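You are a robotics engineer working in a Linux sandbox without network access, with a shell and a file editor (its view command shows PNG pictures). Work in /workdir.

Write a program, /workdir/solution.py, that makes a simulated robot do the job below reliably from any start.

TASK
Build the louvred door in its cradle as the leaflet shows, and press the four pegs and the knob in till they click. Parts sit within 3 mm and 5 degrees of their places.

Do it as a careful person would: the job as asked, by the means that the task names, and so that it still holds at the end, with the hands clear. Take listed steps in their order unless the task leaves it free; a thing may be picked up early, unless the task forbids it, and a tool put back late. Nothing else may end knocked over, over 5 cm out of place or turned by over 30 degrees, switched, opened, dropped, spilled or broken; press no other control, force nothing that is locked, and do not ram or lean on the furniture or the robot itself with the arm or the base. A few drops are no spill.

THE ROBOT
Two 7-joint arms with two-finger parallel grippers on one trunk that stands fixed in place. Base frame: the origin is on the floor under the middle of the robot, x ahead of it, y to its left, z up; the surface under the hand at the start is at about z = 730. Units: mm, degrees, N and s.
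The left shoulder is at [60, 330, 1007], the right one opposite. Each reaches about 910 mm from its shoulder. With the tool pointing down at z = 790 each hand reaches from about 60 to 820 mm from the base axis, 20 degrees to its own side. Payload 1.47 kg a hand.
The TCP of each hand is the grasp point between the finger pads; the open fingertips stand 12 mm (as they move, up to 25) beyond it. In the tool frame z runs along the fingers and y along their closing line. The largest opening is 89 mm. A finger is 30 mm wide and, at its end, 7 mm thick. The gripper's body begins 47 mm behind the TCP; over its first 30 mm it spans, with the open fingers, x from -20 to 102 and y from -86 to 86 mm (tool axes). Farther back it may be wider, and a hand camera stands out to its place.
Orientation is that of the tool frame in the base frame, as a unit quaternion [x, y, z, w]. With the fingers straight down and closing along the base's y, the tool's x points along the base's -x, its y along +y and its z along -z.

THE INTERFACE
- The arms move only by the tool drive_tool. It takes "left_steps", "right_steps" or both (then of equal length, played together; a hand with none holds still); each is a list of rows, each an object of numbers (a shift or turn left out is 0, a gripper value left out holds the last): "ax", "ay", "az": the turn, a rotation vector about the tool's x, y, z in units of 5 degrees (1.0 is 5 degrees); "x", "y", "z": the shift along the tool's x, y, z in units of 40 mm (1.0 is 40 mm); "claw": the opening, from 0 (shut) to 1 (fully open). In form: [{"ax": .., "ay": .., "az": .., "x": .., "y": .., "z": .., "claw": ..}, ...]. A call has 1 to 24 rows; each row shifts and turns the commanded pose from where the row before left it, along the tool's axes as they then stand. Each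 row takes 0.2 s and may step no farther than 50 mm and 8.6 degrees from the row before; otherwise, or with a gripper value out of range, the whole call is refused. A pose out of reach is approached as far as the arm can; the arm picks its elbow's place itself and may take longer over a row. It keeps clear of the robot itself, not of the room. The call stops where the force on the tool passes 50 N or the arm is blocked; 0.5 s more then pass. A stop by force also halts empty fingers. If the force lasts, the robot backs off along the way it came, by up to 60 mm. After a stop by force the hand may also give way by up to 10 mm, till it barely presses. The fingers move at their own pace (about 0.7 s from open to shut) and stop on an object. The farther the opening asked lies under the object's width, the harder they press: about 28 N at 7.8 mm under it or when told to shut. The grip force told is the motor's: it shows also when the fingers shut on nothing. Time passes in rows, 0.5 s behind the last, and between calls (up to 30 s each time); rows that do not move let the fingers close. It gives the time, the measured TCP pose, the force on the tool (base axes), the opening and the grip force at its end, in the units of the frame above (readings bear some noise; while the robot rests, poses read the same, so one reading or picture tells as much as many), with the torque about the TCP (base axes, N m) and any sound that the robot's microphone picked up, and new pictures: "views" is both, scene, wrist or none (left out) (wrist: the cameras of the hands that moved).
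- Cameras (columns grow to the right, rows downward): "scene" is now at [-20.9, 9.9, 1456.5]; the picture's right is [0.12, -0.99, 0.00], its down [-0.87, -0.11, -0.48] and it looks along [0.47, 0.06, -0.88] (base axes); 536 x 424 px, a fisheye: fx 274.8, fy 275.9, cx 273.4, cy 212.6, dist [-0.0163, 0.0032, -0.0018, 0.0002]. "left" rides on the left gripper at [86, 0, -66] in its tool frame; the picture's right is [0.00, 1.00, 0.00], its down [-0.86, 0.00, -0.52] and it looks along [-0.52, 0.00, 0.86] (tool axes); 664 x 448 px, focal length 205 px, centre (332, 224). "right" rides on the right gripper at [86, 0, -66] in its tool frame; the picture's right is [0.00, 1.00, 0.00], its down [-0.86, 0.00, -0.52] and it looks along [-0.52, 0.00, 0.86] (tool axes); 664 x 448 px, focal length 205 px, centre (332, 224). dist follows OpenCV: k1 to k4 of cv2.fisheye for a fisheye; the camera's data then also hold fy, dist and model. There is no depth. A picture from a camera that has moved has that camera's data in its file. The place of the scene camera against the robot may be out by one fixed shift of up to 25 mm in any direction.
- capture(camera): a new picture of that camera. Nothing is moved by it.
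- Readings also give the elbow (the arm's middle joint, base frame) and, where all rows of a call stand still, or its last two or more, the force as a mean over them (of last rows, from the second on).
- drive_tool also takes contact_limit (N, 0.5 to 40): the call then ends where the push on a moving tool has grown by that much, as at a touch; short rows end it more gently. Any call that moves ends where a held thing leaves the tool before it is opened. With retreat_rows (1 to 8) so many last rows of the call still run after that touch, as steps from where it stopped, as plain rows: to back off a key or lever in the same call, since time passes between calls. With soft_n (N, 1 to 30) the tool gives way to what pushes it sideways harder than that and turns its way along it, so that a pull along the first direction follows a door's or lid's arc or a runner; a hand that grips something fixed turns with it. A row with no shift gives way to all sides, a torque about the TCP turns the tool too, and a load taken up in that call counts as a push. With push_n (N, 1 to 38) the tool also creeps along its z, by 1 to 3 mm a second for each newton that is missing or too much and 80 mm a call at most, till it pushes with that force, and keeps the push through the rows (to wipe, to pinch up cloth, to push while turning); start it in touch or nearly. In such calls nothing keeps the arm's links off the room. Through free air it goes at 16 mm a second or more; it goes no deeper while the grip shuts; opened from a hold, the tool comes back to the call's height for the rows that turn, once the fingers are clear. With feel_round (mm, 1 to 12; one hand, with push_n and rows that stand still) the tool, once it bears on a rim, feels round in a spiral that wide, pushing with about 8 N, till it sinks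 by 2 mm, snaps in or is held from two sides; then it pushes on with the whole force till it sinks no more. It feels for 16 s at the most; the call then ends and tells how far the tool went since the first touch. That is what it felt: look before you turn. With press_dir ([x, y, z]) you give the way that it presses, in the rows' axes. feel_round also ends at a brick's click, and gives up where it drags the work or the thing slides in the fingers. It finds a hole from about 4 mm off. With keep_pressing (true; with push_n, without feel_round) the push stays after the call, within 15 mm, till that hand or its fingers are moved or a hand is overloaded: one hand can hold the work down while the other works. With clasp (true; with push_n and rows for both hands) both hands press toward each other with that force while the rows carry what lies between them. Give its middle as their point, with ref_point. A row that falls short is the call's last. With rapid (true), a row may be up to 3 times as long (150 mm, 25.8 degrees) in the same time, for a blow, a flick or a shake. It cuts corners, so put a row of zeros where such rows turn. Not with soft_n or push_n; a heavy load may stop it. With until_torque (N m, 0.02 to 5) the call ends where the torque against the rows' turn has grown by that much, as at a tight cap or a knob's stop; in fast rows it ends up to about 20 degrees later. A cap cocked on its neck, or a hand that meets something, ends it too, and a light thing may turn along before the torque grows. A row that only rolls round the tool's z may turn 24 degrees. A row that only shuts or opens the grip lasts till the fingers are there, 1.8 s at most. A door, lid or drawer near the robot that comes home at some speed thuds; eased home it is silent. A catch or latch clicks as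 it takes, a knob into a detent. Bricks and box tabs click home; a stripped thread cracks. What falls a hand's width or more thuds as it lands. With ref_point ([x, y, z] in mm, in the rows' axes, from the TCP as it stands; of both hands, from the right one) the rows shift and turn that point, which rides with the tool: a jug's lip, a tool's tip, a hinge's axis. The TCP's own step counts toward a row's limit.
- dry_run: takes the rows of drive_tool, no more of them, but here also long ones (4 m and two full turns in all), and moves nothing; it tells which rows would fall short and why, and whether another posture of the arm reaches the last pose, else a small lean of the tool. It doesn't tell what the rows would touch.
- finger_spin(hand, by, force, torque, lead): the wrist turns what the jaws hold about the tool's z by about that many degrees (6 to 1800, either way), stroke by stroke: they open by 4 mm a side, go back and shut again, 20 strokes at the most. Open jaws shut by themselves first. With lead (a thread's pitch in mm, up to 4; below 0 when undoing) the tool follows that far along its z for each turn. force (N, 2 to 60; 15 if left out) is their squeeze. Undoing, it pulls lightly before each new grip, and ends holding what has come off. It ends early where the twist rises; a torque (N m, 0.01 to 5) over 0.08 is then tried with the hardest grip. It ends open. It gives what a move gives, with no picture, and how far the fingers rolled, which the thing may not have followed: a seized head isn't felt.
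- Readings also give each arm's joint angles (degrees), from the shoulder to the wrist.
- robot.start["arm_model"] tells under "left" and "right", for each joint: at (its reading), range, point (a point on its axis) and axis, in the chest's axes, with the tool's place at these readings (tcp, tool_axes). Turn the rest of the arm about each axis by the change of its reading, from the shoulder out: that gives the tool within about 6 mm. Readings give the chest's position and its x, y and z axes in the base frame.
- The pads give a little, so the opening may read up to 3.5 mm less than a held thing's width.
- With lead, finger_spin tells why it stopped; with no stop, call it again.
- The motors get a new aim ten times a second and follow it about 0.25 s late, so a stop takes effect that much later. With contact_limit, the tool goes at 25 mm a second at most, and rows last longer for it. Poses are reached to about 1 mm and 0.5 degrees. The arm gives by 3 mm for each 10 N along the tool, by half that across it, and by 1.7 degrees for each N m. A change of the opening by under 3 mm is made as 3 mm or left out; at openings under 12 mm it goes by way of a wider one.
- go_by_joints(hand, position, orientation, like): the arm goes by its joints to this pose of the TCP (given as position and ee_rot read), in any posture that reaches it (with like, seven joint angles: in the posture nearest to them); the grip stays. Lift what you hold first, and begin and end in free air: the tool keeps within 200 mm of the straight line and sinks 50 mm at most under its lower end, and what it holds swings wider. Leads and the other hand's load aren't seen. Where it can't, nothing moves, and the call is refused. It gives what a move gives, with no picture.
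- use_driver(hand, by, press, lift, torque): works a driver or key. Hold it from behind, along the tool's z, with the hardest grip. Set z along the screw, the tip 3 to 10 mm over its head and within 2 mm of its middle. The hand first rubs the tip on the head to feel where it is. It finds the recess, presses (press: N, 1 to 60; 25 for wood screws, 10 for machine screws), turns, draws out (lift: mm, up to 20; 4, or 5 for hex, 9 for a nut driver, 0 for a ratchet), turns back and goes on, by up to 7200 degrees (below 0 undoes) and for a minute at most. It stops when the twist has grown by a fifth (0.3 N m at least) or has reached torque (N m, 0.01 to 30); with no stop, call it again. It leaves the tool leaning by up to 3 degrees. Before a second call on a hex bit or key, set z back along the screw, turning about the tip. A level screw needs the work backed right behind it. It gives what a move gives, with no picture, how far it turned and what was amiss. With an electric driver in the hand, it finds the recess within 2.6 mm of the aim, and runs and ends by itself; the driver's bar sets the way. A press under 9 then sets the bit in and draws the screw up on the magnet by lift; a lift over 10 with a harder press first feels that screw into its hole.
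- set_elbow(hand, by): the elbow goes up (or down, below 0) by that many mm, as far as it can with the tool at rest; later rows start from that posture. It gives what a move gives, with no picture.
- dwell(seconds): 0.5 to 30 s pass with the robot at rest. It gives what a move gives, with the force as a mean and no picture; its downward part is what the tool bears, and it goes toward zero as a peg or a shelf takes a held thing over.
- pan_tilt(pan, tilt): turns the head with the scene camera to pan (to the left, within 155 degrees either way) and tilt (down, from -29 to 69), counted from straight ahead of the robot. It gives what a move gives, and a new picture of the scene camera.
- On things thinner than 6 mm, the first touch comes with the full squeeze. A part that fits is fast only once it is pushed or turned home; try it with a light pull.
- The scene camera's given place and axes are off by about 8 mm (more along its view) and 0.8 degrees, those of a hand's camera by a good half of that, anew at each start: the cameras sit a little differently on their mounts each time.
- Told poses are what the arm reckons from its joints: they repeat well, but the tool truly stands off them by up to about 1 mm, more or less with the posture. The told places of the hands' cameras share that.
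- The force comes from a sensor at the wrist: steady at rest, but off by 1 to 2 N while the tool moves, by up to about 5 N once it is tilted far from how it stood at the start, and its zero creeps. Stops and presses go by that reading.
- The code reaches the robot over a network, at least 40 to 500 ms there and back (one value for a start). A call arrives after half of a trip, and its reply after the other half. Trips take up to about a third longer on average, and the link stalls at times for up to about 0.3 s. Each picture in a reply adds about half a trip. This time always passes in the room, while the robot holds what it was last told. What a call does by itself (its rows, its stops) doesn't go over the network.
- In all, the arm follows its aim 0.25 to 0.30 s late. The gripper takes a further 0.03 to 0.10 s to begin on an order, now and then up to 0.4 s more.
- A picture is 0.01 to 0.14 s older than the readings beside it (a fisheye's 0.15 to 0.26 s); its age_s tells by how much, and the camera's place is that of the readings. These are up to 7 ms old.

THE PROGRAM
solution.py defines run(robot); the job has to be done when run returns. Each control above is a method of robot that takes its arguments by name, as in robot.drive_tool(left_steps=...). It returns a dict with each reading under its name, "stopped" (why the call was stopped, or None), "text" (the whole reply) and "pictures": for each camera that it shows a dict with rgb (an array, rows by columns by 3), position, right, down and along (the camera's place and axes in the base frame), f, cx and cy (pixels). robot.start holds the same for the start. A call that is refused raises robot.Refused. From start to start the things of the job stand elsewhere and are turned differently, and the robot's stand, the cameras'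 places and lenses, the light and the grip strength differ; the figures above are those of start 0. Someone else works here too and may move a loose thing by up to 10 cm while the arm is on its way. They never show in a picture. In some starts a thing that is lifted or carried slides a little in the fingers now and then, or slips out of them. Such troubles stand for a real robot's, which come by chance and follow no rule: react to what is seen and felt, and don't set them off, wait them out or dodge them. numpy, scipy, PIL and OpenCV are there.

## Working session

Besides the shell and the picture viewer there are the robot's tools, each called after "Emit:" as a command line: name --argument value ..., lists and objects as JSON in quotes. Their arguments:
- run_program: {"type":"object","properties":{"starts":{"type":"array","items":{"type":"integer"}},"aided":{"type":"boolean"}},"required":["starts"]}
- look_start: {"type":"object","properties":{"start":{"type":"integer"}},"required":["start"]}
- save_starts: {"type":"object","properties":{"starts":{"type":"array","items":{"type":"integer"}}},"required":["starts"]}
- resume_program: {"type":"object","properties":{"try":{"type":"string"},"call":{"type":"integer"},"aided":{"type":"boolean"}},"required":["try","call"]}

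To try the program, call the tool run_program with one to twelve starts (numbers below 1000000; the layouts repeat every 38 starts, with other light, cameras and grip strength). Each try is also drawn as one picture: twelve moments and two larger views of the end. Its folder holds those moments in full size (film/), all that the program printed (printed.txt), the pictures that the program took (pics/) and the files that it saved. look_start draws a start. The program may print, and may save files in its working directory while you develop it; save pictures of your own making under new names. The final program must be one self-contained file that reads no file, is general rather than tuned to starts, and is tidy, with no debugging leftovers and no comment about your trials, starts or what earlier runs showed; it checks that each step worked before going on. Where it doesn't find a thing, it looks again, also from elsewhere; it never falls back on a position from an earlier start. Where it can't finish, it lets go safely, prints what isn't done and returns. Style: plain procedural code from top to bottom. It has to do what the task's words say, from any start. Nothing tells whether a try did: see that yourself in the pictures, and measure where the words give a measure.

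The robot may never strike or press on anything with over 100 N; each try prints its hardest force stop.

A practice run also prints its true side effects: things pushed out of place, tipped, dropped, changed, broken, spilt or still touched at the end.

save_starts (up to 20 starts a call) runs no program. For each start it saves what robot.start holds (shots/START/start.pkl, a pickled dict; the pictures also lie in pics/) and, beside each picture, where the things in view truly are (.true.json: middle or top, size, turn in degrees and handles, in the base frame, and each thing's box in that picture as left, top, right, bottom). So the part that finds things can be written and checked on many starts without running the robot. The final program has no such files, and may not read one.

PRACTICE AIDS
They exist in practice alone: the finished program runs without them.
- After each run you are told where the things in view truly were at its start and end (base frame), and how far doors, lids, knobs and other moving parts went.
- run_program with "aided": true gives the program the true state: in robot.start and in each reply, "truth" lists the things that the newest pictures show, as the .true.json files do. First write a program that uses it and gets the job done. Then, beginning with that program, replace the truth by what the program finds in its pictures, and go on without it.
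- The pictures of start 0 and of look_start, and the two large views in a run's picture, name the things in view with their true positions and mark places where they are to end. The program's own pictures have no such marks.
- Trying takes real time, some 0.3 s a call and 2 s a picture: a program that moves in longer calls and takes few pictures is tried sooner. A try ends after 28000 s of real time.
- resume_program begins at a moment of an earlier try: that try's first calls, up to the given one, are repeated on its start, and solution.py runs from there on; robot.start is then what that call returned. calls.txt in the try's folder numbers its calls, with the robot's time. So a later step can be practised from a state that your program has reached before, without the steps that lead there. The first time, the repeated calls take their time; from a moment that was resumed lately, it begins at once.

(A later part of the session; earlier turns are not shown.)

```bash
cd /workdir; cat src/20_models.py
```

```text
# ---------------------------------------------------------------- the parts
# An edge is (start, end, normal of one face, normal of the other); a box is (low corner, high corner).

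def centred(x, y, z0, z1):
    return (-x / 2, -y / 2, z0), (x / 2, y / 2, z1)


def box_edges(box):
    box, edges = np.array(box, float), []
    for k, side_i, side_j in itertools.product(range(3), (0, 1), (0, 1)):
        i, j = (k + 1) % 3, (k + 2) % 3
        ends = box.copy()
        ends[:, i], ends[:, j] = box[side_i, i], box[side_j, j]
        edges.append([*ends, np.eye(3)[i] * (2 * side_i - 1), np.eye(3)[j] * (2 * side_j - 1)])
    return edges


def outline(corners, normal):
    return [[corners[i - 1], corners[i], normal, normal] for i in range(len(corners))]


def slot_rim(T, width, length):
    corners = np.array([[1, 1, 0], [1, -1, 0], [-1, -1, 0], [-1, 1, 0]]) * (width / 2, length / 2, 0)
    return outline(apply(T, corners), T[:3, 2])


def round_rim(centre, normal, radius):
    spokes = turn(np.arange(16)[:, None] * 22.5 * normal) @ np.roll(normal, 1)
    return outline(centre + 1.01 * radius * spokes, normal)


def end_rim(radius, z, normal):
    return [[a, b, normal, unit((a + b) * (1, 1, 0))] for a, b, _, _ in round_rim(z * Z, Z, radius)]


def barrel_edges(r0, z0, r1, z1):
    spokes = turn(np.arange(16)[:, None] * 22.5 * Z) @ X
    lean = (r0 - r1) / (z1 - z0) * Z
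    return [[r0 * s + z0 * Z, r1 * s + z1 * Z] + [unit(turn(side * Z) @ s + lean) for side in (11.25, -11.25)] for s in spokes]


def shape(boxes, edges, flips=(), step=3.0, is_round=False):
    """Samples the edges and lists the turns that leave the shape as it is. The samples of one edge err together."""
    edges = np.array(edges, float)
    length = norm(edges[:, 1] - edges[:, 0])
    counts = np.maximum(np.where(length < 5, 1, 3), length // step).astype(int)
    weights = 1 / (0.1 + 0.02 * counts * np.where(length < 5, 16, 1))
    index = np.repeat(np.arange(len(edges)), counts)
    along = np.concatenate([(np.arange(c) + 0.8) / (c + 0.6) for c in counts])[:, None]
    start, end, face1, face2 = edges[index].transpose(1, 0, 2)
    bend = np.sum(face1 * face2, axis=1)
    boxes = np.array(boxes, float)
    return dict(boxes=boxes, edges=edges, points=start + along * (end - start), tangent=unit(end - start), weight=weights[index],
                faces=np.stack([face1, face2], 1), smooth=(bend > 0.8) & (bend < 0.99), round=is_round,
                cores=np.concatenate([boxes * (x, y, 1) for x, y in ((0.9, 0.4), (0.7, 0.7), (0.4, 0.9))]) if is_round else boxes,
                flips=np.array([np.eye(4)] + [spin(180 * axis) for axis in flips]))


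def stile_shape(side):
    """A stile with its slots on top (side 1) or underneath (side -1), and its holes toward -x."""
    box = centred(28, 340, -17, 17)
    edges = box_edges(box)
    for y, slant, width, length in [(y, SLANT, 6, 30) for y in SLAT_Y] + [(y, 0, 10.4, 28.4) for y in RAIL_Y]:
        edges += slot_rim(frame(turn(slant * Z), (0, y, 17 * side)) @ spin(90 * (1 - side) * Y), width, length)
    for y in RAIL_Y:
        edges += round_rim(np.array([-14, y, 5 * side]), -X, 4.2)
    if side < 0:
        edges += round_rim(np.array([-14, 0, KNOB_Z]), -X, 4.7)
    return shape([box], edges)


def rail_shape():
    boxes = [centred(28, 40, -60, 60), centred(10, 28, 60, 84), centred(10, 28, -84, -60)]
    edges = sum(map(box_edges, boxes), [])
    for side, z in itertools.product((-1, 1), (-72, 72)):
        edges += round_rim(np.array([5 * side, 0, z]), side * X, 4.2)
    return shape(boxes, edges, flips=(X, Y, Z), step=2.5)


def turned_shape(point, taper, *steps):
    """A round part from widening steps of (radius, z0, z1), tapered to a point of that radius. Its edges look rounded."""
    radius, z0, _ = steps[0]
    edges = barrel_edges(point, z0 + 0.3, radius - 0.3, z0 + taper) + end_rim(point, z0 + 0.3, -Z)
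    for k, (radius, z0, z1) in enumerate(steps):
        edges += barrel_edges(radius - 0.25, z0 + (1 if k else taper), radius - 0.25, z1) + end_rim(radius - 0.3, z0 + 0.4, -Z) * (k > 0)
    edges += end_rim(radius - 0.35, z1 - 0.3, Z)
    return shape([centred(2 * r, 2 * r, z0, z1) for r, z0, z1 in steps], edges, step=1.5, is_round=True)


def cradle_shape():
    base, trough = ((-45, -190, 0), (85, 190, 16.3)), ((-30, -185, 16.3), (34, 185, 61.3))
    posts = [((16, y - 12, 61.3), (34, y + 12, 229.3)) for y in (-158, 158)]
    walls = [((-30, -185, 16), (34, 185, 50)), ((-30, -185, 50), (-14.3, 185, 61)), ((14.3, -185, 50), (34, 185, 61)),
             ((-15, -185, 50), (15, -170.5, 61)), ((-15, 170.5, 50), (15, 185, 61))]
    edges = sum(map(box_edges, [base, trough] + posts), []) + slot_rim(shift(61.3 * Z), 28.6, 340.8)
    return shape([base] + walls + posts, edges)


def slat_block_shape():
    box = centred(200, 176, 0, 23.5)
    return shape([box], box_edges(box), flips=(Z,))


def rail_block_shape():
    box = centred(120, 190, 0, 30)
    edges = box_edges(box)
    for y in (-40, 40):
        edges += slot_rim(shift((35, y, 30)), 11, 29)
    for y in (-38, 0, 38, 76):
        edges += round_rim(np.array([-35, y, 30]), Z, 4.5)
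    return shape([box], edges)


def rack_shape():
    boxes = [centred(120, 180, 0, 5)] + [((-60, y - 10, 0), (60, y + 10, 16)) for y in (-100, 100)]
    return shape(boxes + [((-6, y - 6, 16), (6, y + 6, 40)) for y in (-100, 100)], sum(map(box_edges, boxes), []))


def finger_shape():
    """What the camera sees of a finger, from the middle of its pad's end."""
    pad, plate = ((-14.6, 0.25, -38), (14.6, 1.5, -2.1)), ((-15, 1.5, -22), (15, 6.1, -2.1))
    rib = (-8, 6, -35), (8, 12.9, -12.7)
    edges = [e for e in box_edges(pad) if e[0][1] == e[1][1] < 1 and e[1][2] > -10]
    edges += [e for e in box_edges(plate) + box_edges(rib) if e[1][1] > 6 and e[1][2] > -15]
    return shape([pad, plate, rib], edges, step=1.5)


SLANT = 35
SLAT_Y = 28 * np.arange(-4, 5)
RAIL_Y = (-150, 150)
KNOB_Z = 4
SHAPES = {
    'cradle': cradle_shape(), 'slat block': slat_block_shape(), 'rail block': rail_block_shape(),
    'hinge stile': stile_shape(1), 'knob stile': stile_shape(-1), 'rail': rail_shape(),
    'slat': shape([centred(6, 30, -72.5, 72.5)], box_edges(centred(5.2, 29.6, -72.4, 72.4)), flips=(X, Y, Z), step=2.5),
    'rack': rack_shape(), 'finger': finger_shape(),
    'peg': turned_shape(2.3, 6, (4, -21, 1), (6, 1, 21)),
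    'knob': turned_shape(3, 4, (4.5, -16.5, -6.5), (7, -6.5, 0.5), (12.2, 0.5, 17.5)),
}
FIXTURES = ('cradle', 'rail block', 'slat block')
COUNTS = {'hinge stile': 1, 'knob stile': 1, 'rail': 2, 'slat': 9, 'peg': 4, 'knob': 1}

# Colours against the grey bench, as redness, warmth and brightness (see tints), and their spread.
WOOD = (-0.03, 0.6, 0.1), (0.11, 0.25, 0.7)
COLOURS = {'hinge stile': WOOD, 'knob stile': WOOD, 'rail': WOOD, 'slat': ((0.02, 0.75, 0), (0.12, 0.3, 0.7)),
           'peg': ((0.1, 0.29, -0.7), (0.07, 0.15, 0.45)), 'knob': ((0, -0.04, 0.75), (0.08, 0.12, 0.3))}

# Where the parts are kept: block, and poses in the block's frame.
STORES = {
    'slat': ('slat block', [shift((x, y, 78.5)) for x in (-70, 0, 70) for y in (-60, 0, 60)]),
    'rail': ('rail block', [shift((35, y, 90)) for y in (-40, 40)]),
    'peg': ('rail block', [shift((-35, y, 29)) for y in (-38, 0, 38, 76)]),
    'knob': ('rail block', [shift((-35, -76, 36.5))]),
}


def all_of(kind):
    return [t for t in THINGS if t['kind'] == kind]


def the(kind):
    return all_of(kind)[0]


def without(*things):
    return [t for t in THINGS if not any(t is other for other in things)]


def gripper_boxes(width):
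    """The hand in the tool frame at this opening: pads first, then ribs, knuckles, body and camera."""
    half, tip = width / 2, fingertip(width)
    finger = [((-15.5, half, tip - 40), (15.5, half + 7, tip)),
              ((-8, half, tip - 30), (8, half + 13.5, tip - 6.5)),
              ((-10, half, tip - 42), (10, half + 19, tip - 30)),
              ((-17, half, tip - 55), (17, half + 25, tip - 40)),
              ((-19, min(half, 12), -75), (19, max(half + 36, 55), tip - 55))]
    boxes = []
    for (x0, y0, z0), (x1, y1, z1) in finger:
        boxes += [((x0, y0, z0), (x1, y1, z1)), ((x0, -y1, z0), (x1, -y0, z1))]
    return np.array(boxes + [centred(44, 112, -77, -47), centred(62, 112, -110, -77), centred(78, 112, -150, -110),
                             centred(92, 104, -295, -150), ((76, -17, -98), (108, 17, -60)),
                             ((30, -12, -150), (98, 12, -92))], float)


def fingertip(width):
    return np.sqrt(55 ** 2 - (width / 2 - 9) ** 2) - 29.9


def solids(T, boxes):
    """The boxes at the poses T, as frames at their middles and half sizes."""
    return T[..., None, :, :] @ shift(boxes.mean(axis=-2)), (boxes[..., 1, :] - boxes[..., 0, :]) / 2


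def joined(parts):
    frames, halves = zip(*parts)
    return np.concatenate(frames, -3), np.concatenate(halves, -2)


def solids_of(things, key='boxes'):
    return joined([solids(t['pose'], SHAPES[t['kind']][key]) for t in things] + [solids(np.eye(4), np.zeros((0, 2, 3)))])


def gaps(A, half_a, B, half_b):
    """The gap between pairs of boxes along their best separating axis; below zero they overlap."""
    relative = inverse(A) @ B
    R, middle = relative[:, :3, :3], relative[:, :3, 3:]
    own, other = np.broadcast_to(np.eye(3), R.shape), R.transpose(0, 2, 1)
    crossed = np.cross(own[:, :, None], other[:, None]).reshape(-1, 9, 3)
    axes = np.concatenate([own, other, np.where(norm(crossed)[..., None] > 1e-3, unit(crossed), X)], 1)
    return (abs(axes @ middle) - abs(axes) @ half_a[..., None] - abs(axes @ R) @ half_b[..., None]).max(axis=(1, 2))


def clearance(movers, obstacles, cap=20):
    """For each pose and box of the movers, the gap to the nearest obstacle, up to cap."""
    (frames, half), (others, other_half) = movers, obstacles
    A, half = frames.reshape(-1, 4, 4), np.broadcast_to(half, frames.shape[:-2] + (3,)).reshape(-1, 3)
    extent = (abs(A[:, :3, :3]) @ half[..., None])[..., 0] + cap
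    other_extent = (abs(others[:, :3, :3]) @ other_half[..., None])[..., 0]
    low, high = others[:, :3, 3] - other_extent, others[:, :3, 3] + other_extent
    out = np.full(len(A), float(cap))
    for first in range(0, len(A), 1000):
        lows, highs = (A[first:first + 1000, :3, 3] + side * extent[first:first + 1000] for side in (-1, 1))
        near = np.flatnonzero(np.all((low < highs.max(0)) & (high > lows.min(0)), axis=1))
        a, b = np.nonzero(np.all([(lows[:, k, None] < high[near, k]) & (highs[:, k, None] > low[near, k]) for k in range(3)], axis=0))
        np.minimum.at(out, first + a, gaps(A[first + a], half[first + a], others[near[b]], other_half[near[b]]))
    return out.reshape(frames.shape[:-2])
```

```bash
cd /workdir; cat src/40_find.py
```

```text
# ---------------------------------------------------------------- finding things

def edge_map(view):
    """For eight directions, how well each pixel would do for an edge that runs that way."""
    if 'edges' not in view:
        dx, dy = (cv2.Sobel(view['image'], -1, *order) / 8 for order in ((1, 0), (0, 1)))
        doubled = np.sum((dx + 1j * dy) ** 2, axis=2)
        slope = np.sqrt(doubled) / (25 + view['image'].mean(2))
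        edges = cv2.Canny((1e4 * slope.real).astype(np.int16), (1e4 * slope.imag).astype(np.int16), 350, 600, L2gradient=True)
        layers = []
        for k in range(8):
            wanted = (edges > 0) & (np.cos(np.angle(doubled) - np.pi * (k / 4 + 1)) > 0.77)
            near = np.exp(-(cv2.distanceTransform((~wanted).astype(np.uint8), cv2.DIST_L2, 3) / 2) ** 2)
            layers.append(near - 0.7 * cv2.blur(near, (21, 21)) - 0.1)
        view['edges'] = np.array(layers, np.float16)
    return view['edges']


def evidence(view, points, tangents, masked=True):
    pixels = project(view, points)
    way = project(view, points + tangents) - pixels
    layer = np.round(np.arctan2(way[..., 1], way[..., 0]) * 8 / np.pi).astype(int) % 8
    at = pixel_index(view, pixels)
    return edge_map(view)[(layer, *at)].astype(float) * (view['unexplained'][at] if masked else 1)


def pose_scores(views, kind, poses, count, masked=True):
    """How well about count edge samples of a shape at each of these poses agree with the pictures."""
    model = SHAPES[kind]
    chosen = slice(0, None, max(1, len(model['points']) // count) | 1)
    points, tangents = apply(poses, model['points'][chosen]), model['tangent'][chosen] @ poses[:, :3, :3].transpose(0, 2, 1)
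    total, back, weight = np.zeros(len(poses)), inverse(poses), model['weight'][chosen] ** (0 if masked else 1)
    for view in views:
        shown = facing(model, apply(back, camera(view)[None, :3, 3])[:, 0], chosen)
        which, sample = np.nonzero(shown)
        total += np.bincount(which, weight[sample] * evidence(view, points[shown], tangents[shown], masked), len(poses))
    return total / weight.sum()


def fingers_in(view):
    pad = shift((0, view['width'] / 2, fingertip(view['width'])))
    return [dict(kind='finger', view=view, pose=view['tool'] @ spin(side * Z) @ pad) for side in (0, 180)]


def calibrate_on_fingers(views):
    """Finds how each hand camera sits on its mount from where it sees that hand's fingers."""
    for hand, (reach, step) in itertools.product(HANDS, ((12, 1.5), (1.5, 0.5))):
        offsets = shift(list(itertools.product(np.arange(-reach, reach + 0.1, step), repeat=3)))
        scores = sum(pose_scores([v], 'finger', v['tool'] @ inverse(offsets) @ inverse(v['tool']) @ finger['pose'], 40, False)
                     for v in views if v['hand'] == hand for finger in fingers_in(v))
        MOUNT[hand] = offsets[scores.argmax()] @ MOUNT[hand]
    fit(views, [freedom(sum(map(fingers_in, views), []), 1e-3, 1e-3)], (2, 1.5), calibrate=True)
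    for view in views:
        mask_hand(view)


def mask_known(view):
    """Marks the pixels that lie on no edge of a known thing."""
    known = np.zeros(view['free'].shape, np.uint8)
    for thing, chosen in zip(THINGS, visible(view, THINGS) if THINGS else []):
        model = SHAPES[thing['kind']]
        points = model['points'][chosen] + np.array([-1, 0, 1])[:, None, None] * model['tangent'][chosen]
        known[pixel_index(view, project(view, apply(thing['pose'], points)))] = 1
    view['unexplained'] = view['free'] & (cv2.dilate(known, np.ones((3, 3))) == 0)


def flat_lines(view, shortest):
    """The straight edges of a picture that no known thing accounts for."""
    if 'lines' not in view:
        found = cv2.createLineSegmentDetector(scale=1.0).detect(view['image'][..., 0].astype(np.uint8))[0]
        view['lines'] = np.zeros((0, 2, 2)) if found is None else found.reshape(-1, 2, 2).astype(float)
    lines = view['lines'][norm(view['lines'][:, 1] - view['lines'][:, 0]) > shortest]
    return lines[view['unexplained'][pixel_index(view, along_lines(lines, 8))].mean(1) > 0.45]


def along_lines(lines, count):
    return lines[:, :1] + ((np.arange(count) + 0.5) / count)[:, None] * (lines[:, 1:] - lines[:, :1])


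def space_lines(views, shortest):
    """Straight edges in space from pairs of pictures, best first, and their scores in all the pictures."""
    flat = [flat_lines(view, shortest) for view in views]
    sights = [rays(view, lines) for view, lines in zip(views, flat)]
    planes = [unit(np.cross(s[:, 0], s[:, 1])) for s in sights]
    eyes = [camera(view)[:3, 3] for view in views]
    found, sources = [np.zeros((0, 2, 3))], [np.zeros((0, 2), int)]
    for i, j in itertools.combinations(range(len(views)), 2):
        depth = (planes[j] @ (eyes[j] - eyes[i])) / (sights[i] @ planes[j].T + 1e-9)
        height = eyes[i][2] + depth * sights[i][..., 2:]
        likely = np.all((depth > 40) & (height > BENCH[0, 2]) & (height < BENCH[1, 2]), axis=1)
        a, b = np.nonzero(likely & (abs(planes[i] @ planes[j].T) < 0.98))
        lines = eyes[i] + depth[a, :, b][..., None] * sights[i][a]
        start, way = flat[j][b, :1], flat[j][b, 1:] - flat[j][b, :1]
        span = np.sort(np.sum((project(views[j], lines) - start) * way, -1) / np.sum(way * way, -1), axis=1)
        shared = np.minimum(span[:, 1], 1) - np.maximum(span[:, 0], 0)
        good = (shared > 0.5 * np.maximum(span[:, 1] - span[:, 0], 1)) & np.all((lines > BENCH[0]) & (lines < BENCH[1]), axis=(1, 2))
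        found.append(lines[good])
        sources.append(np.c_[a[good] + 10000 * i, b[good] + 10000 * j])
    lines, sources = np.concatenate(found), np.concatenate(sources)
    points, tangents = along_lines(lines, 6), unit(lines[:, 1:] - lines[:, :1])
    scores = sum(np.maximum(evidence(view, points, tangents).mean(1), -0.1) for view in views)
    used, kept = set(), []
    for k in np.argsort(-scores)[:np.sum(scores > 1.2)]:
        if not used.issuperset(sources[k]):
            kept.append(k)
        used.update(sources[k])
    return lines[kept], scores[kept]


def line_frames(starts, ends, hints):
    way = unit(ends - starts)
    side = unit(np.cross(hints, way) + 1e-6 * np.cross(Y, way))
    return frame(np.stack([side, np.cross(way, side), way], -1), starts)


def poses_on_lines(kind, lines):
    """Poses that lay one of a shape's long edges on one of the lines."""
    model = SHAPES[kind]
    length = norm(model['edges'][:, 1] - model['edges'][:, 0])
    edges, anchors = model['edges'][length > 0.6 * length.max()][::16 if model['round'] else 1], []
    for anchor in np.concatenate([line_frames(edges[:, k], edges[:, 1 - k], edges[:, 2]) for k in (0, 1)]):
        if not any(abs(model['flips'] @ anchor - other)[:, :3, 2:].max(axis=(1, 2)).min() < 0.01 for other in anchors):
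            anchors.append(anchor)
    share = norm(lines[:, 1] - lines[:, 0]) / length.max()
    lines = lines[(share > 0.25) & (share < (2.2 if model['round'] else 1.15))][:300]
    ends = np.concatenate([line_frames(lines[:, k], lines[:, 1 - k], Z) for k in (0, 1)])
    rolls = spin(np.arange(0, 360, 30 if model['round'] else 15)[:, None] * Z)
    return ((ends[:, None] @ rolls)[:, :, None] @ inverse(np.array(anchors))).reshape(-1, 4, 4)


def upright(poses, height=None):
    places = poses[..., :3, 3] if height is None else poses[..., :3, 3] * (1, 1, 0) + height * Z
    return frame(turn(heading(poses)[..., None] * Z), places)


def lowest(kind, poses):
    frames, half = solids(poses, SHAPES[kind]['boxes'])
    return (frames[..., 2, 3] - np.sum(abs(frames[..., 2, :3]) * half, -1)).min(-1)


def apart(kind, poses, other):
    """How far the ends of a shape at these poses lie from where they are at the other pose, mm."""
    model = SHAPES[kind]
    ends = np.array([model['boxes'][:, 0].min(0), model['boxes'][:, 1].max(0)]) * ((0, 0, 1) if model['round'] else 1)
    ends = np.concatenate([ends, ends * (-1, 1, 1)])
    return norm(apply(poses, ends)[..., None, :, :] - apply(other @ model['flips'], ends)).max(-1).min(-1)


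def overlap(kind, poses):
    """How deep a shape at these poses runs into known things. Parts may stand in the blocks."""
    others = [t for t in THINGS if 'block' not in kind + t['kind'] or {kind, t['kind']} <= set(FIXTURES)]
    return -clearance(solids(poses, SHAPES[kind]['cores']), solids_of(others, 'cores'), 0).min(-1)


def tints(pixels):
    return np.log(pixels + 4) @ np.array([[1, -2, 1], [1, 0, -1], [1 / 3, 1 / 3, 1 / 3]]).T


def measure_grey(views):
    bench = np.array(list(itertools.product(range(300, 650, 10), range(-400, 400, 10), [TABLE + 1])))
    frames, half = solids_of(THINGS)
    for hand in HANDS:
        samples = []
        for view in [v for v in views if v['hand'] == hand]:
            at = pixel_index(view, project(view, bench))
            samples.append(view['image'][at][view['free'][at] & ~blocked(camera(view)[:3, 3], bench, frames, half)])
        GREY[hand] = np.median(tints(np.concatenate(samples)), axis=0)


def colour_map(view, kind):
    """How much each pixel has a part's colour, from 0 to 1."""
    if kind not in view:
        colour, spread = COLOURS[kind]
        view[kind] = np.exp(-0.5 * norm((tints(view['image']) - GREY[view['hand']] - colour) / spread) ** 2).astype(np.float32)
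    return view[kind] * view['free']


def colour_sum(views, kind, points):
    return sum(colour_map(view, kind)[pixel_index(view, project(view, points))] for view in views)


def spine(kind, count=9):
    """Points along a shape's long axis."""
    boxes = SHAPES[kind]['boxes']
    low, high = boxes[:, 0].min(0), boxes[:, 1].max(0)
    return along_lines(np.array([[low, high]]) * (high - low == max(high - low)), count)[0]


def colour_share(views, thing):
    """The share of a part's unhidden length that has the right colour, at its middle or beside a sheen on it."""
    points = apply(thing['pose'], spine(thing['kind'], 15) + 2.5 * np.array([0 * X, X, Y, -X, -Y])[:, None])
    values, (frames, half) = [[0]], solids_of(without(thing), 'cores')
    for view in views:
        at = pixel_index(view, project(view, points))
        shown = view['free'][at][0] & ~blocked(camera(view)[:3, 3], points[0], frames, half)
        values.append(np.minimum(1, 2 * colour_map(view, thing['kind'])[at].max(0)[shown]))
    return np.concatenate(values).mean()


def poses_on_colour(views, kind):
    """Poses of a small round part around the points that have its colour in several pictures."""
    heights, spots = np.arange(TABLE + 4, BENCH[1, 2], 2), [np.zeros((0, 3))]
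    for view in views:
        blurred = cv2.GaussianBlur(colour_map(view, kind), (0, 0), 2)
        sight = rays(view, np.argwhere((blurred == cv2.dilate(blurred, np.ones((7, 7)))) & (blurred > 0.25))[:, ::-1])
        eye = camera(view)[:3, 3]
        sight = sight[sight[:, 2] < -0.2]
        points = eye + ((heights - eye[2]) / sight[:, 2:])[..., None] * sight[:, None]
        scores = colour_sum(views, kind, points) * np.all((points > BENCH[0]) & (points < BENCH[1]), -1)
        spots.append(points[np.arange(len(points)), (scores - heights / 200).argmax(1)][scores.max(1) > 0.8])
    spots = np.concatenate(spots)
    near = clearance(solids(shift(spots), np.zeros((1, 2, 3))), solids_of(THINGS), 40)[:, 0]
    spots = spots[np.minimum(near, spots[:, 2] - TABLE) < 32]
    spots, seeds = spots[np.argsort(-colour_sum(views, kind, spots))], []
    while len(spots) and len(seeds) < 60:
        seeds.append(spots[0])
        spots = spots[norm(spots - spots[0]) > 6]
    leans = [turn(yaw * Z) @ turn(tilt * X) for tilt, step in ((0, 360), (25, 45), (50, 30), (72, 20), (90, 10), (108, 20), (180, 360))
             for yaw in range(0, 360, step)]
    return (shift(np.reshape(seeds, (-1, 1, 1, 3))) @ frame(leans)[:, None] @ shift(np.arange(-15, 16, 5)[:, None] * Z)).reshape(-1, 4, 4)


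def distinct(kind, poses, count):
    out = []
    while len(poses) and len(out) < count:
        out.append(poses[0])
        poses = poses[apart(kind, poses, poses[0]) > 8]
    return np.reshape(out, (-1, 4, 4))


def best_poses(views, kind, poses, keep):
    """The few distinct poses that, after some nudging, agree best with the pictures."""
    def colour(some):
        return colour_sum(views, kind, apply(some, spine(kind, 5))).mean(1) if kind in COLOURS else np.zeros(len(some))

    def score(some, count):
        return pose_scores(views, kind, some, count) + 0.15 * colour(some) - 2 * (some[:, 2, 2] < 0.9) * ('stile' in kind)

    if kind in COLOURS:
        poses = poses[np.argsort(-colour(poses))[:15000]]
    poses = poses[np.argsort(-score(poses, 30))[:3000]]
    poses = distinct(kind, poses[overlap(kind, poses) < 6], 80)
    extent = abs(SHAPES[kind]['boxes']).max(axis=(0, 1))
    free = np.r_[1, 1, 1, 57 / np.hypot(np.roll(extent, 1), np.roll(extent, 2))] * ((1, 1, 0, 0, 0, 1) if kind in FIXTURES else 1)
    nudges = np.concatenate([np.zeros((1, 6)), np.diag(free), -np.diag(free)])
    for step in (4, 3, 2, 2, 1):
        scores = score((poses[:, None] @ twist(step * nudges)).reshape(-1, 4, 4), 60).reshape(len(poses), len(nudges))
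        gain = np.maximum(scores - scores[:, :1], 0)
        poses = poses @ twist(step * gain @ nudges / (gain.max(1, keepdims=True) + 1e-9))
    return distinct(kind, poses[np.argsort(-score(poses, 120))], keep)


def merit(views, thing):
    """From 0 to 1, how well the pictures bear out a thing's edges and colour."""
    edges = support(views, thing)
    return edges * colour_share(views, thing) ** 0.5 if thing['kind'] in COLOURS else edges


def turn_right_way(views, peg):
    """Turns a lying peg's pose end for end if the pictures show its colour to be wider at the tip than at the head."""
    wider = 0
    for view in views:
        aside = unit(np.cross(apply(inverse(peg['pose']), camera(view)[None, :3, 3])[0], Z))
        points = np.array([z * Z + r * aside for z in range(4, 17, 2) for r in (-5.5, -4.5, 4.5, 5.5)])
        wider += colour_sum([view], 'peg', apply(peg['pose'], points)).sum() - colour_sum([view], 'peg', apply(peg['pose'], -points)).sum()
    if wider < -1 and peg['pose'][2, 2] < 0.5:
        peg['pose'] = peg['pose'] @ spin(180 * X)
        fit(views, [freedom([peg], (3, 3, 0.7), 2)], (3, 2, 1.5))


def settle(peg):
    """Lays a peg's pose flat on the bench or on its block, if it nearly lies so."""
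    for level in (TABLE + 6, TABLE + 36):
        place, axis = peg['pose'][:3, 3], peg['pose'][:3, 2]
        if abs(axis[2]) < 0.3 and abs(place[2] - level) < 5:
            flat = frame(turn(np.degrees(np.cross(axis, unit(axis * (1, 1, 0))))) @ peg['pose'][:3, :3], (*place[:2], level))
            if clearance(solids(flat, SHAPES['peg']['cores']), solids_of(without(peg), 'cores')).min() > -3:
                peg['pose'] = flat


def search_near(views, part):
    """Looks for a part that may have rolled or been nudged a little from its pose."""
    kind, middle = part['kind'], shift(part['pose'][:3, 3])
    lying = kind == 'peg' and abs(part['pose'][2, 2]) < 0.5
    yaws = np.add.outer((0, 180)[:1 + lying], np.linspace(-24, 24, 9)).reshape(-1, 1)
    steps = shift([(x, y, 0) for x in range(-14, 15, 2) for y in range(-14, 15, 2)])
    poses = (steps[:, None] @ middle @ spin(yaws * Z) @ inverse(middle) @ part['pose']).reshape(-1, 4, 4)
    scores = pose_scores(views, kind, poses, 120, False) + 0.1 * colour_sum(views, kind, apply(poses, spine(kind, 5))).mean(1)
    poses, tried = poses[np.argsort(-scores)[:300]], [(merit(views, part) + 0.02, part['pose'])]
    THINGS[:] = without(part)
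    for pose in distinct(kind, poses[overlap(kind, poses) < 3], 6):
        guess = dict(kind=kind, pose=pose)
        fit(views, [freedom([guess], (3, 3, 0.3), (0.5, 0.5, 4) if lying else 2)], (3, 2, 1.5))
        tried.append((merit(views, guess), guess['pose']))
    THINGS.append(part)
    part['pose'] = max(tried, key=lambda pair: pair[0])[1]


def rests(thing):
    """Whether a part lies on the bench or touches a known thing."""
    gap = clearance(solids_of([thing]), solids_of(without(thing))).min()
    return min(gap, lowest(thing['kind'], thing['pose']) - TABLE) < (20 if 'stile' in thing['kind'] else 3)


def search(views, kind, count, least=0.5):
    """Adds up to count things of this kind, as far as the pictures show them."""
    if count < 1:
        return
    model, tried = SHAPES[kind], []
    for view in views:
        mask_known(view)
    poses = poses_on_colour(views, kind) if model['round'] else poses_on_lines(kind, space_lines(views, 12)[0])
    if kind in FIXTURES:
        poses = upright(poses[(poses[:, 2, 2] > 0.985) & (abs(poses[:, 2, 3] - TABLE) < 12)], TABLE)
    else:
        poses = poses[poses[:, 0, 3] < max(t['pose'][0, 3] for t in THINGS if t['kind'] in FIXTURES) + 125]
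    poses = poses[lowest(kind, poses) > TABLE - 10]
    for pose in best_poses(views, kind, poses, 20 if model['round'] else 3 + 3 * count):
        thing = dict(kind=kind, pose=pose)
        loose = freedom([thing], (5, 5, 0.1), (0.02, 0.02, 3)) if kind in FIXTURES else freedom([thing], 4, 8)
        fit(views, [loose], (2, 2, 1.5) if model['round'] else (4, 3, 2, 1.5))
        if kind == 'peg':
            turn_right_way(views, thing)
        toppled = 'stile' in kind and thing['pose'][2, 2] < 0.9
        tried.append((merit(views, thing) * (1 if rests(thing) and not toppled else 0.85), thing))
        if kind == 'peg':
            settle(thing)
    for value, thing in sorted(tried, key=lambda pair: -pair[0]):
        if count and value > least and overlap(kind, thing['pose']) < 2:
            thing['merit'] = value
            THINGS.append(thing)
            count -= 1


def take_stock(views, kinds):
    """Adds the parts of these kinds that stand in their places in the blocks."""
    guesses = [dict(kind=kind, pose=the(STORES[kind][0])['pose'] @ pose) for kind in kinds for pose in STORES[kind][1]]
    guesses = [t for t in guesses if all(apart(t['kind'], t['pose'], o['pose']) > 15 for o in all_of(t['kind']))]
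    THINGS.extend(guesses)
    fit(views, [freedom([t], (2, 2, 0.5), 2) for t in guesses])
    for t in guesses: t['merit'] = merit(views, t)
    THINGS[:] = without(*[t for t in guesses if merit(views, t) < 0.42])
    return guesses


def bare_bench(view):
    """Marks the pixels that show nothing but the bench, lit or in shadow."""
    redness, warmth, brightness = np.moveaxis(tints(cv2.blur(view['image'], (3, 3))) - GREY[view['hand']], -1, 0)
    grey = (abs(redness) < 0.1) & (abs(warmth) < 0.17) & (brightness > -0.9) & (brightness < 0.3) & view['free']
    return cv2.erode(grey.astype(np.uint8), np.ones((5, 5))) > 0


def map_clutter(views):
    """Notes as columns what stands on the bench and is no part of the job."""
    for view in views:
        mask_known(view)
    lines, scores = space_lines(views, 6)
    points = along_lines(lines[scores > 1.5], 12).reshape(-1, 3)
    columns = along_lines(np.stack([points, points * (1, 1, 0) + TABLE * Z], 1), 8)
    seen_through = sum(bare_bench(view)[pixel_index(view, project(view, columns))] for view in views).sum(1)
    to_known = clearance(solids(shift(columns), np.zeros((1, 2, 3))), solids_of(THINGS))[..., 0]
    on_bench = (points[:, 0] > the('rail block')['pose'][0, 3] - 80) & (points[:, 2] > TABLE + 14)
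    kept = np.flatnonzero(on_bench & (seen_through < len(views) / 6) & (to_known[:, 0] > 9) & (to_known.min(1) > 4))
    company = [len(set(kept[near] // 12)) for near in cKDTree(points[kept]).query_ball_point(points[kept], 15)]
    points = points[kept[(np.array(company) > 2) | (points[kept, 2] < TABLE + 100) & (to_known[kept].min(1) > 19)]]
    tops = {}
    for cell, height in zip(map(tuple, np.round(points[:, :2] / 10) * 10), points[:, 2]):
        tops[cell] = max(tops.get(cell, 0), height)
    CLUTTER[:] = [((x - 4, y - 4, TABLE), (x + 4, y + 4, z)) for (x, y), z in tops.items()]
```

```bash
cd /workdir; cat dev/tail.py dev/p1.py dev/p6.py dev/r.py; cat dev/build.py
```

```text
# ================= development logging
import pickle, copy, time, traceback, os
np.set_printoptions(precision=1, suppress=True, linewidth=200)
_cmd = open('cmd.txt', 'w'); _out = open('out.txt', 'w'); _log = open('log.pkl', 'wb'); D = dict(n=0, tag='', looks=0)
def note(*a, end=' '): _out.write(' '.join(map(str, a)) + end); _out.flush()
def print(*a): note('\n!!', *a, f"@{D['n']}", end='\n')
def fmt(v): return '(' + ' '.join(f'{x:.1f}' for x in np.ravel(v)) + ')'
def six(T): return np.r_[T[:3, 3], turn_of(T[:3, :3])]
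def tilt_of(T): return f"{np.degrees(np.arccos(np.clip(-T[2,2],-1,1))):.0f}"
def _wrap(f):
    name = f.__name__[1:]; inner = globals()[name]
    globals()[name] = lambda *a, **k: f(inner, *a, **k)
@_wrap
def _command(inner, name, **k):
    D['n'] += 1
    try: return inner(name, **k)
    except STATE['robot'].Refused as e: note(f"[refused@{D['n']} {str(e)[:30]}]"); raise
    finally:
        r = STATE['readings']; st = r.get('stopped')
        for l in r['text'].split('\n'):
            if 'heard' in l: note('<' + l[:40] + '>')
        if st and 'changed by as much' not in st and not k.get('feel_round'): note(f"[stop@{D['n']} {st[:60]}]")
        if k.get('feel_round'): note('<feel ' + (st or '')[30:60] + '>')
        h = k.get('hand') or ('left' if 'left_steps' in k else 'right'); _cmd.write(f"{D['n']} {r['clock']:.0f} {name[:2]} {h[0]} {fmt(r[h+'_position'])} w{r[h+'_grip_width']} f{fmt(r[h+'_force'])} {k.get('contact_limit','')} {(st or '')[:50]}\n"); _cmd.flush()
        if r.get('truth'): D['truth'] = r['truth']
@_wrap
def _look(inner, hand):
    v = inner(hand); D['view'] = v; D['looks'] += 1
    pickle.dump(dict(n=D['n'], tag=D['tag'], hand=hand, tool=v['tool'], width=v['width'], f=v['f'], centre=v['centre'], told=tool_pose(hand), png=cv2.imencode('.png', v['rgb'])[1],
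                     mount=dict(MOUNT), grey=dict(GREY), things=copy.deepcopy([{a: b for a, b in t.items() if a != 'views'} for t in THINGS]), truth=STATE['readings'].get('truth')), _log); _log.flush()
    return v
def stock(): return ' '.join(f"{k[:7]}:{len(all_of(k))}" for k in COUNTS if len(all_of(k)) != COUNTS[k])
@_wrap
def _survey(inner):
    D['tag'] = 'survey'; t = time.process_time(); inner(); note(f"survey t={STATE['readings']['clock']:.0f} cpu={time.process_time()-t:.0f} cradle{fmt(the('cradle')['pose'][:2,3])}", stock(), end='\n')
@_wrap
def _survey_closely(inner, kind):
    D['tag'] = 'close'; inner(kind); note('close', stock(), [int(100 * t.get('merit', 0)) for t in loose(kind)])
@_wrap
def _pick(inner, plan):
    p = plan['part']; D['tag'] = 'pick ' + p['kind']
    note(f"| {plan['hand'][0].upper()} c{plan['cost']:.0f} w{plan['width']:.0f} t{tilt_of(plan['pose']@plan['tool'])}>{tilt_of(plan['place'])}")
    r = inner(plan); D['tag'] = 'grip ' + p['kind']; note(f"g{reading(plan['hand'],'grip_width'):.1f}" if r else 'replan'); return r
@_wrap
def _lift(inner, part, unloaded):
    r = inner(part, unloaded)
    if not r: note('JAM')
    return r
@_wrap
def _check_part(inner, hand, part):
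    try: d = inner(hand, part); note(f"d{d:.1f}"); return d
    finally: note(f"m{100*merit([D['view']], part):.0f}@{D['n']}")
@_wrap
def _check_grip(inner, part, views):
    g = part['grip']; inner(part, views); P = shift(part['pads'])
    d = six(inverse(P) @ part['grip'] @ inverse(g) @ P)
    if abs(d).max() > 1.5: note('h' + fmt(d[[0, 2, 4]]) + f"@{D['n']}")
    m = support(views[-1:], part)
    if m < 0.4: note(f"s{100*m:.0f}@{D['n']}")
_ctl = open('ctl.txt', 'w')
def _where(part, berth):
    mouth, way = mouth_pose(berth, part['kind']); tip = SHAPES[part['kind']]['boxes'][..., 2].min() * Z
    rel = inverse(mouth) @ part['pose'] @ inverse(berth['turned']); e = apply(rel, tip[None])[0] - tip
    return fmt(e * (1, 1, -1)) + (fmt(six(rel)[3:]) if 'stile' in part['kind'] else '')
@_wrap
def _line_up(inner, part, berth, aside):
    n = D['n']; inner(part, berth, aside); _ctl.write(f"{part['kind'][:4]} {part['hand']} {D['n']-n} {aside} {_where(part, berth)}\n"); _ctl.flush()
@_wrap
def _tap(inner, part, berth, aside):
    D['tap'] = 1; r = inner(part, berth, aside); D['tap'] = 0
    note(('T' if r else 't') + _where(part, berth)); return r
@_wrap
def _advance(inner, part, berth, depth, step, limit):
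    if D.get('tap') == 2: note('~' + _where(part, berth))
    inner(part, berth, depth, step, limit)
    if D.get('tap'):
        D['tap'] = 2
        if 'stile' in part['kind'] and depth_in(part, berth) < berth['push'] - 1.5: note('~' + _where(part, berth))
@_wrap
def _feel_slide(inner, part, berth):
    g = part['grip']; inner(part, berth); note('felt' + fmt((part['grip'] - g)[[0, 2], 3]))
@_wrap
def _glide(inner, hand, goal, step=25, limit=None):
    r = inner(hand, goal, step, limit)
    if r > 3 and step != 2 and limit != 4: note(f"short{r:.0f}@{D['n']}")
    return r
@_wrap
def _check_seat(inner, hand, part, seat):
    D['tag'] = 'seat ' + part['kind']
    try: d = inner(hand, part, seat); note(f"p{d:.1f}"); return d
    finally: note(f"m{100*merit([D['view']], part):.0f}@{D['n']}")
@_wrap
def _press_home(inner, part):
    note('| press'); inner(part)
@_wrap
def _set_opening(inner, hand, width):
    r = inner(hand, width)
    if width == 0 and reading(hand, 'grip_width') > 44: note(f"{hand[0].upper()} t{tilt_of(tool_pose(hand))} w{reading(hand, 'grip_width'):.1f}/{reading(hand, 'finger_force'):.0f}")
    return r
@_wrap
def _do_step(inner, kind, seat, owner):
    k = [i for i, s in enumerate(STEPS) if s[1] is seat][0]
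    pickle.dump((THINGS, CLUTTER, MOUNT, GREY, {a: b for a, b in STATE.items() if a != 'robot' and a != 'readings'}, ARM, k), open(f"state{D['n']}.pkl", 'wb'))
    note(f"{k} {kind[:7]}@{D['n']}")
    try: inner(kind, seat, owner)
    except Trouble:
        pickle.dump((THINGS, CLUTTER, MOUNT, GREY, {a: b for a, b in STATE.items() if a != 'robot' and a != 'readings'}, ARM, k), open(f"state{D['n']}t.pkl", 'wb')); raise
    note(f"t={STATE['readings']['clock']:.0f}", end='\n')
@_wrap
def _run(inner, robot):
    t = time.time()
    try:
        if RESUME:
            T, C, M, G, S, A, k = pickle.load(open(RESUME, 'rb')); THINGS[:] = T; CLUTTER[:] = C; MOUNT.update(M); GREY.update(G); STATE.update({'looked closely': False, **S}); ARM.update(A)
            for p in built(): p['seat'] = [s[1] for s in STEPS if np.allclose(s[1], p['seat'], atol=2)][0]
            D['n'] = int(RESUME.split('state')[1][:-4]); STATE.update(robot=robot, readings=robot.start); work(STEPS[k:UPTO], None)
        else:
            del STEPS[UPTO:]; inner(robot)
    except Exception: note(traceback.format_exc()[-700:])
    note(f"end t={STATE['readings']['clock']:.0f} real={time.time()-t:.0f} cpu={time.process_time():.0f} looks={D['looks']}", end='\n')
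# python dev/p1.py RUN STATE : plans for the step of that state
exec(open('dev/lib.py').read())
def load_state(run, n):
    T, C, M, G, S, A, k = pickle.load(open(glob.glob(f'runs/{run}*/state{n}.pkl')[0], 'rb')); THINGS[:] = T; CLUTTER[:] = C; MOUNT.update(M); GREY.update(G); STATE.update(S); ARM.update(A)
    STATE['readings'] = {h + k_: v for h in HANDS for k_, v in (('_joint angles', np.array([0, 0, 0, 100, 0, 70, 0.])), ('_grip_width', 12.))}
    return k
def tl(T): return round(float(np.degrees(np.arccos(np.clip(-T[2,2],-1,1)))))
def show(p): return None if not p else (p['hand'], round(float(p['cost']), 1), tl(p['part']['pose'] @ p['tool']), tl(p['place']), six(p['tool']).round(1), p['place'][:3, 3].round())
if __name__ == '__main__':
    k = load_state(sys.argv[1], sys.argv[2]); kind, seat, owner = STEPS[k]
    for part in loose(kind):
        print(part['pose'][:3, 3].round(), part['pose'][:3, 2].round(2))
        print(' direct', show(plan_transfer(part, [door_berth(kind, seat, owner)])))
        if resting_places(kind): print(' staged', show(plan_transfer(part, resting_places(kind))))
# python dev/p6.py RUN n RUN n ... : maps and plans
exec(open('dev/p1.py').read().split("if __name__")[0])
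ims=[]
for run,n in zip(sys.argv[1::2],sys.argv[2::2]):
    k=load_state(run,n); kind,seat,owner=STEPS[k]; c=the('rail block')['pose'][:3,3]; im=topmap(1.0); x,y=int(710-c[1]),int(920-c[0])
    for part in loose(kind):
        a=plan_transfer(part,[door_berth(kind,seat,owner)]); b=plan_transfer(part,resting_places(kind))
        print(run,n,(part['pose'][:3,3]-c).round(),a and show(a)[:4],b and show(b)[:4])
    ims.append(im[y-300:y+150,max(0,x-560):max(0,x-560)+800])
sheet(ims,2,rot=False)
# python dev/r.py RUN [all] : the lines of out.txt that show something unusual
import sys, glob, re
for d in sorted(glob.glob(f'runs/{sys.argv[1]}*'), key=lambda d: int(d.split('start')[1])):
    print('==', d[5:]); taps = 0
    for l in open(d + '/out.txt').read().split('\n'):
        odd = l.count(' t(') > (1 if len(sys.argv) < 4 else int(sys.argv[3])) or l.count('|') > 1 + ('press' in l) or re.search(r'!!|stop|short|replan|felt|Trace|Error|File|^end|h\(|thud| m[0-3]?\d@| p([6-9]|\d\d)\.|JAM|refused|w(6[89]|7\d|5[3-9])\.', l) or ('stile' in l or ' s@' in l) and '~' in l or l.startswith('survey') and ':' in l
        taps += l.count(' t(')
        if l.strip() and (odd or sys.argv[2:3] == ['all']): print(re.sub(r'<heard: snap>', 'SNAP', l)[:420])
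    print('missed taps', taps)
import sys, glob
s = ''.join(open(f).read() for f in sorted(glob.glob('/workdir/src/*.py')))
a = dict(x.split('=') for x in sys.argv[2:])
if sys.argv[1:2] == ['dev']:
    s += f"\nRESUME = {a.get('resume')!r}; UPTO = {a.get('upto', 99)}\n" + open('/workdir/dev/tail.py').read()
    if 'extra' in a: s += open(a['extra']).read()
compile(s, 'solution.py', 'exec'); open('/workdir/solution.py', 'w').write(s)
```

```bash
cd /workdir; cat dev/lib.py dev/s1.py; ls runs | tr '\n' ' '; du -sh runs; df -h /workdir | tail -1
```

```text
# loads the source parts into this namespace, for offline work
import glob, pickle, time, sys, os
for _f in sorted(glob.glob('/workdir/src/*.py')): exec(compile(open(_f).read(), _f, 'exec'))
np.set_printoptions(precision=2, suppress=True, linewidth=200)
def six(T): return np.r_[T[:3, 3], Rotation.from_matrix(T[:3, :3]).as_rotvec(degrees=True)]
def old_views(path):
    for h in HANDS: MOUNT[h] = CAMERA.copy()
    L = pickle.load(open(path, 'rb'))
    return [make_view(h, p, r) for h, r, p in L], L
def draw(view, things=None, sc=2, col=(0, 255, 0), mask=True, gain=1):
    things = THINGS if things is None else things
    rgb = (255 * (view['rgb'] / 255) ** (1 / gain)).astype(np.uint8)
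    im = cv2.resize(rgb[..., ::-1], None, fx=sc, fy=sc, interpolation=cv2.INTER_CUBIC)
    if mask:
        m = cv2.resize(view['free'].astype(np.uint8), None, fx=sc, fy=sc, interpolation=cv2.INTER_NEAREST)
        im[cv2.morphologyEx(m, cv2.MORPH_GRADIENT, np.ones((2, 2), np.uint8)) > 0] = (255, 0, 255)
    if things:
        for t, c in zip(things, visible(view, things)):
            for q in project(view, apply(t['pose'], SHAPES[t['kind']]['points'][c])):
                x, y = np.round((q + 0.5) * sc - 0.5).astype(int); im[y:y + 1 + (sc > 2), x:x + 1 + (sc > 2)] = col
    return im
def sheet(ims, nc, path='viz/a.png', rot=True):
    ims = [np.ascontiguousarray(i[::-1, ::-1]) if rot else i for i in ims]
    h = max(i.shape[0] for i in ims); w = max(i.shape[1] for i in ims)
    ims = [cv2.copyMakeBorder(i, 0, h - i.shape[0], 0, w - i.shape[1], cv2.BORDER_CONSTANT) for i in ims]
    while len(ims) % nc: ims.append(np.zeros_like(ims[0]))
    cv2.imwrite(path, np.vstack([np.hstack(ims[i:i + nc]) for i in range(0, len(ims), nc)]))
STARTS = (0, 1, 6, 7, 15, 17, 18, 19, 23, 30, 33, 35)
def survey_views(s):
    views, L = old_views(f'runs/009_start{s}/log.pkl'); st = pickle.load(open(f'shots/{s}/start.pkl', 'rb'))
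    return views, [make_view(h, st['pictures'][h], st) for h in HANDS], L
def mounts(): return [np.r_[MOUNT[h][:3,3]-CAMERA[:3,3],six(inverse(CAMERA)@MOUNT[h])[3:]] for h in HANDS]
def edge_index(model):
    e = model['edges']; out = []; P = model['points']
    step = 1.5 if (model['round'] or model is SHAPES['finger']) else None
    for st in (3.0, 2.5, 1.5, 2.0):
        ln = norm(e[:, 1] - e[:, 0]); c = np.maximum(np.where(ln < 5, 1, 3), ln // st).astype(int)
        if c.sum() == len(P): return np.repeat(np.arange(len(e)), c)
def edge_obs(views, thing, acc, key=None, reach=2.5):
    model = SHAPES[thing['kind']]; idx = edge_index(model)
    for v in views:
        c = visible(v, [thing])[0]
        if len(c) < 3: continue
        points, across, offset, weight = match_edges(v, thing, c, reach); C = camera(v)
        local = (points - C[:3, 3]) @ C[:3, :3]
        pull = np.c_[across, -np.sum(across * local[:, :2], 1) / local[:, 2]] * v['f'] / local[:, 2:] @ C[:3, :3].T @ thing['pose'][:3, :3]
        acc.setdefault(key or thing['kind'], []).append(np.c_[idx[c], pull, offset, weight])
def edge_report(acc, key, kind=None, minlen=5, minn=30):
    A = np.concatenate(acc[key]); model = SHAPES[kind or key]
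    for k, e in enumerate(model['edges']):
        a = A[A[:, 0] == k]
        if len(a) < minn or norm(e[1] - e[0]) < minlen: continue
        x = np.zeros(3)
        for sc in (2, 1, .5, .4, .4):
            w = a[:, 5] / (1 + ((a[:, 4] - a[:, 1:4] @ x) / sc) ** 2)
            H = a[:, 1:4].T @ (w[:, None] * a[:, 1:4]); x = np.linalg.solve(H + 0.004 * np.trace(H) * np.eye(3) + 1e-9 * np.eye(3), a[:, 1:4].T @ (w * a[:, 4]))
        r = a[:, 4] - a[:, 1:4] @ x; ev = np.linalg.eigvalsh(H)
        print(key, ' '.join(f'{a_:g}' if abs(a_ - b_) < .01 else f'{a_:.0f}..{b_:.0f}' for a_, b_ in zip(e[0].round(1), e[1].round(1))), 'off', x.round(1), f'n={len(a)} sup={np.mean(np.sqrt(a[:,5])*(abs(r)<.8)):.2f} c={ev[1]/max(ev[2],1e-9):.2f}')
def truth_things(T):
    out = {}
    for i, t in enumerate(T):
        k = {'louvre slat': 'slat', 'tenoned rail': 'rail', 'walnut peg': 'peg'}.get(t['name'], t['name'])
        if 'stile' in k: out[k] = dict(kind=k, pose=frame(turn(((t['yaw'] + 180) % 180 - 90) * Z), t['centre']))
        elif t['tilt'] == 0: out[f'{k} {i}'] = dict(kind=k, pose=frame(turn((t['yaw'] + 90) * Z), t['centre']))
    return out

def compare(T):
    out = []; used = set()
    for t in T:
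        k = {'louvre slat': 'slat', 'tenoned rail': 'rail', 'walnut peg': 'peg'}.get(t['name'], t['name'])
        c = [(norm(x['pose'][:3, 3] - t['centre']), i) for i, x in enumerate(THINGS) if x['kind'] == k]
        d, i = min(c) if c else (999, -1)
        if d < 8: used.add(i)
        if d > 2.2: out.append(f"{k}{t['centre']}t{t['tilt']} d={d:.1f}")
    return out, [(x['kind'], x['pose'][:3, 3].round().tolist(), round(float(x['pose'][2, 2]), 1), round(float(x.get('merit', 0)), 2)) for i, x in enumerate(THINGS) if i not in used and x['kind'] in COLOURS and x['kind'] != 'knob']
def world(s):
    views, op, L = survey_views(s); m, g, T = pickle.load(open(f'dev/w{s}.pkl', 'rb')); MOUNT.update(m); GREY.update(g); THINGS[:] = T
    [mask_hand(v) for v in views]; return views, L
def crop(view, thing, half=70, sc=2, **kw):
    im = draw(view, [thing], sc=sc, **kw); c = (project(view, thing['pose'][:3, 3]) * sc).astype(int); h = half * sc
    im = cv2.copyMakeBorder(im, h, h, h, h, cv2.BORDER_CONSTANT); c = np.clip(c, 0, np.array(im.shape[1::-1]) - 2 * h)
    return im[c[1]:c[1] + 2 * h, c[0]:c[0] + 2 * h]
def topmap(sc=0.6, view=None):
    im = np.zeros((int(780 * sc), int(1340 * sc), 3), np.uint8)
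    px = lambda p: np.stack([(710 - p[..., 1]) * sc, (920 - p[..., 0]) * sc], -1).astype(np.int32)
    for lo, hi in sorted(CLUTTER, key=lambda b: b[1][2]):
        c = cv2.applyColorMap(np.uint8([[np.clip((hi[2] - 730) / 250 * 255, 0, 255)]]), cv2.COLORMAP_JET)[0, 0].tolist()
        cv2.rectangle(im, px(np.array(lo)).tolist(), px(np.array(hi)).tolist(), c, -1)
    for F, h in zip(*solids_of(THINGS)):
        cv2.polylines(im, [cv2.convexHull(px(apply(F, np.array(list(itertools.product((-1, 1), repeat=3))) * h)))], True, (255, 255, 255), 1)
    return im
def load_log(run):
    out = []
    with open(glob.glob(f'runs/{run}*/log.pkl')[0], 'rb') as f:
        while True:
            try: out.append(pickle.load(f))
            except Exception: return out
def entry(L, n): return min(L, key=lambda e: abs(e['n'] - n))
def restore(e):
    import copy
    MOUNT.update(e['mount']); GREY.update(e['grey']); THINGS[:] = copy.deepcopy(e['things'])
    rgb = cv2.imdecode(e['png'], 1)
    v = dict(hand=e['hand'], tool=e['tool'].copy(), rgb=rgb, image=cv2.GaussianBlur(rgb.astype(np.float32), (0, 0), 0.6), f=e['f'], centre=e['centre'], width=e['width'])
    mask_hand(v); STATE['readings'] = {e['hand'] + '_position': e['told'][:3, 3], e['hand'] + '_ee_rot': Rotation.from_matrix(e['told'][:3, :3]).as_quat(), e['hand'] + '_grip_width': e['width']}
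    globals()['look'] = lambda hand: v
    return v
def zoom(view, point, half=60, sc=5, things=None, gain=1.2):
    im = draw(view, things, sc=sc, mask=False, gain=gain); c = (project(view, point) * sc).astype(int); h = half * sc
    im = cv2.copyMakeBorder(im, h, h, h, h, cv2.BORDER_CONSTANT); c = np.clip(c, 0, np.array(im.shape[1::-1]) - 2 * h)
    return im[c[1]:c[1] + 2 * h, c[0]:c[0] + 2 * h]
# offline survey on logged views: python dev/s1.py RUN:tag ...
exec(open('dev/lib.py').read())
_ts=take_stock
def take_stock(views,kinds):
    g=_ts(views,kinds); out={}
    for t in g: out.setdefault(t['kind'],[]).append(int(100*t['merit']))
    if len(kinds)>1: print('  stock',{k:sorted(v) if k!='slat' else (min(v),max(v)) for k,v in out.items()},end='')
def park(): pass
class R: pass
for a in sys.argv[1:]:
    THINGS.clear(); GREY.clear(); t0=time.time()
    if '_' in a:
        L=[e for e in load_log(a) if e['tag']=='survey'][:12]; s=int(a.split('start')[1]); views=[restore(e) for e in L]; truth=L[-1]['truth']; THINGS.clear(); GREY.clear()
        R.start=pickle.load(open(f'shots/{s}/start.pkl','rb'))
    else:
        s=int(a); views,op,L=survey_views(s); R.start=pickle.load(open(f'shots/{s}/start.pkl','rb')); truth=L[-1][1].get('truth') or []
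    MOUNT.update({h:CAMERA for h in HANDS}); STATE['robot']=R
    look_over_bench=lambda sc: views
    print(a,end=' ')
    try: survey()
    except Trouble as e: print(e)
    print('\n    ',{k:[int(100*merit(views,t)) for t in all_of(k)] for k in ('cradle','hinge stile','knob stile','rail','peg','knob')}, str(compare(truth)[0])[:150], f'{time.time()-t0:.0f}s')
002_start1 004_start0 005_start0 006_start0 007_start0 008_start0 009_start0 009_start1 009_start15 009_start17 009_start18 009_start19 009_start23 009_start30 009_start33 009_start35 009_start6 009_start7 010_start0 011_start0 012_start0 013_start0 014_start0 015_start0 016_start0 017_start0 018_start0 019_start0 020_start0 021_start0 022_start0 022_start1 022_start2 022_start3 022_start4 022_start5 022_start8 022_start9 023_start0 024_start0 025_start1 026_start1 027_start1 028_start1 029_start1 030_start1 031_start1 032_start0 032_start2 032_start3 032_start4 032_start5 032_start6 033_start0 033_start10 033_start6 033_start7 033_start8 033_start9 3.0G	runs
/dev/vda        252G  4.7G   77G   6% /
```

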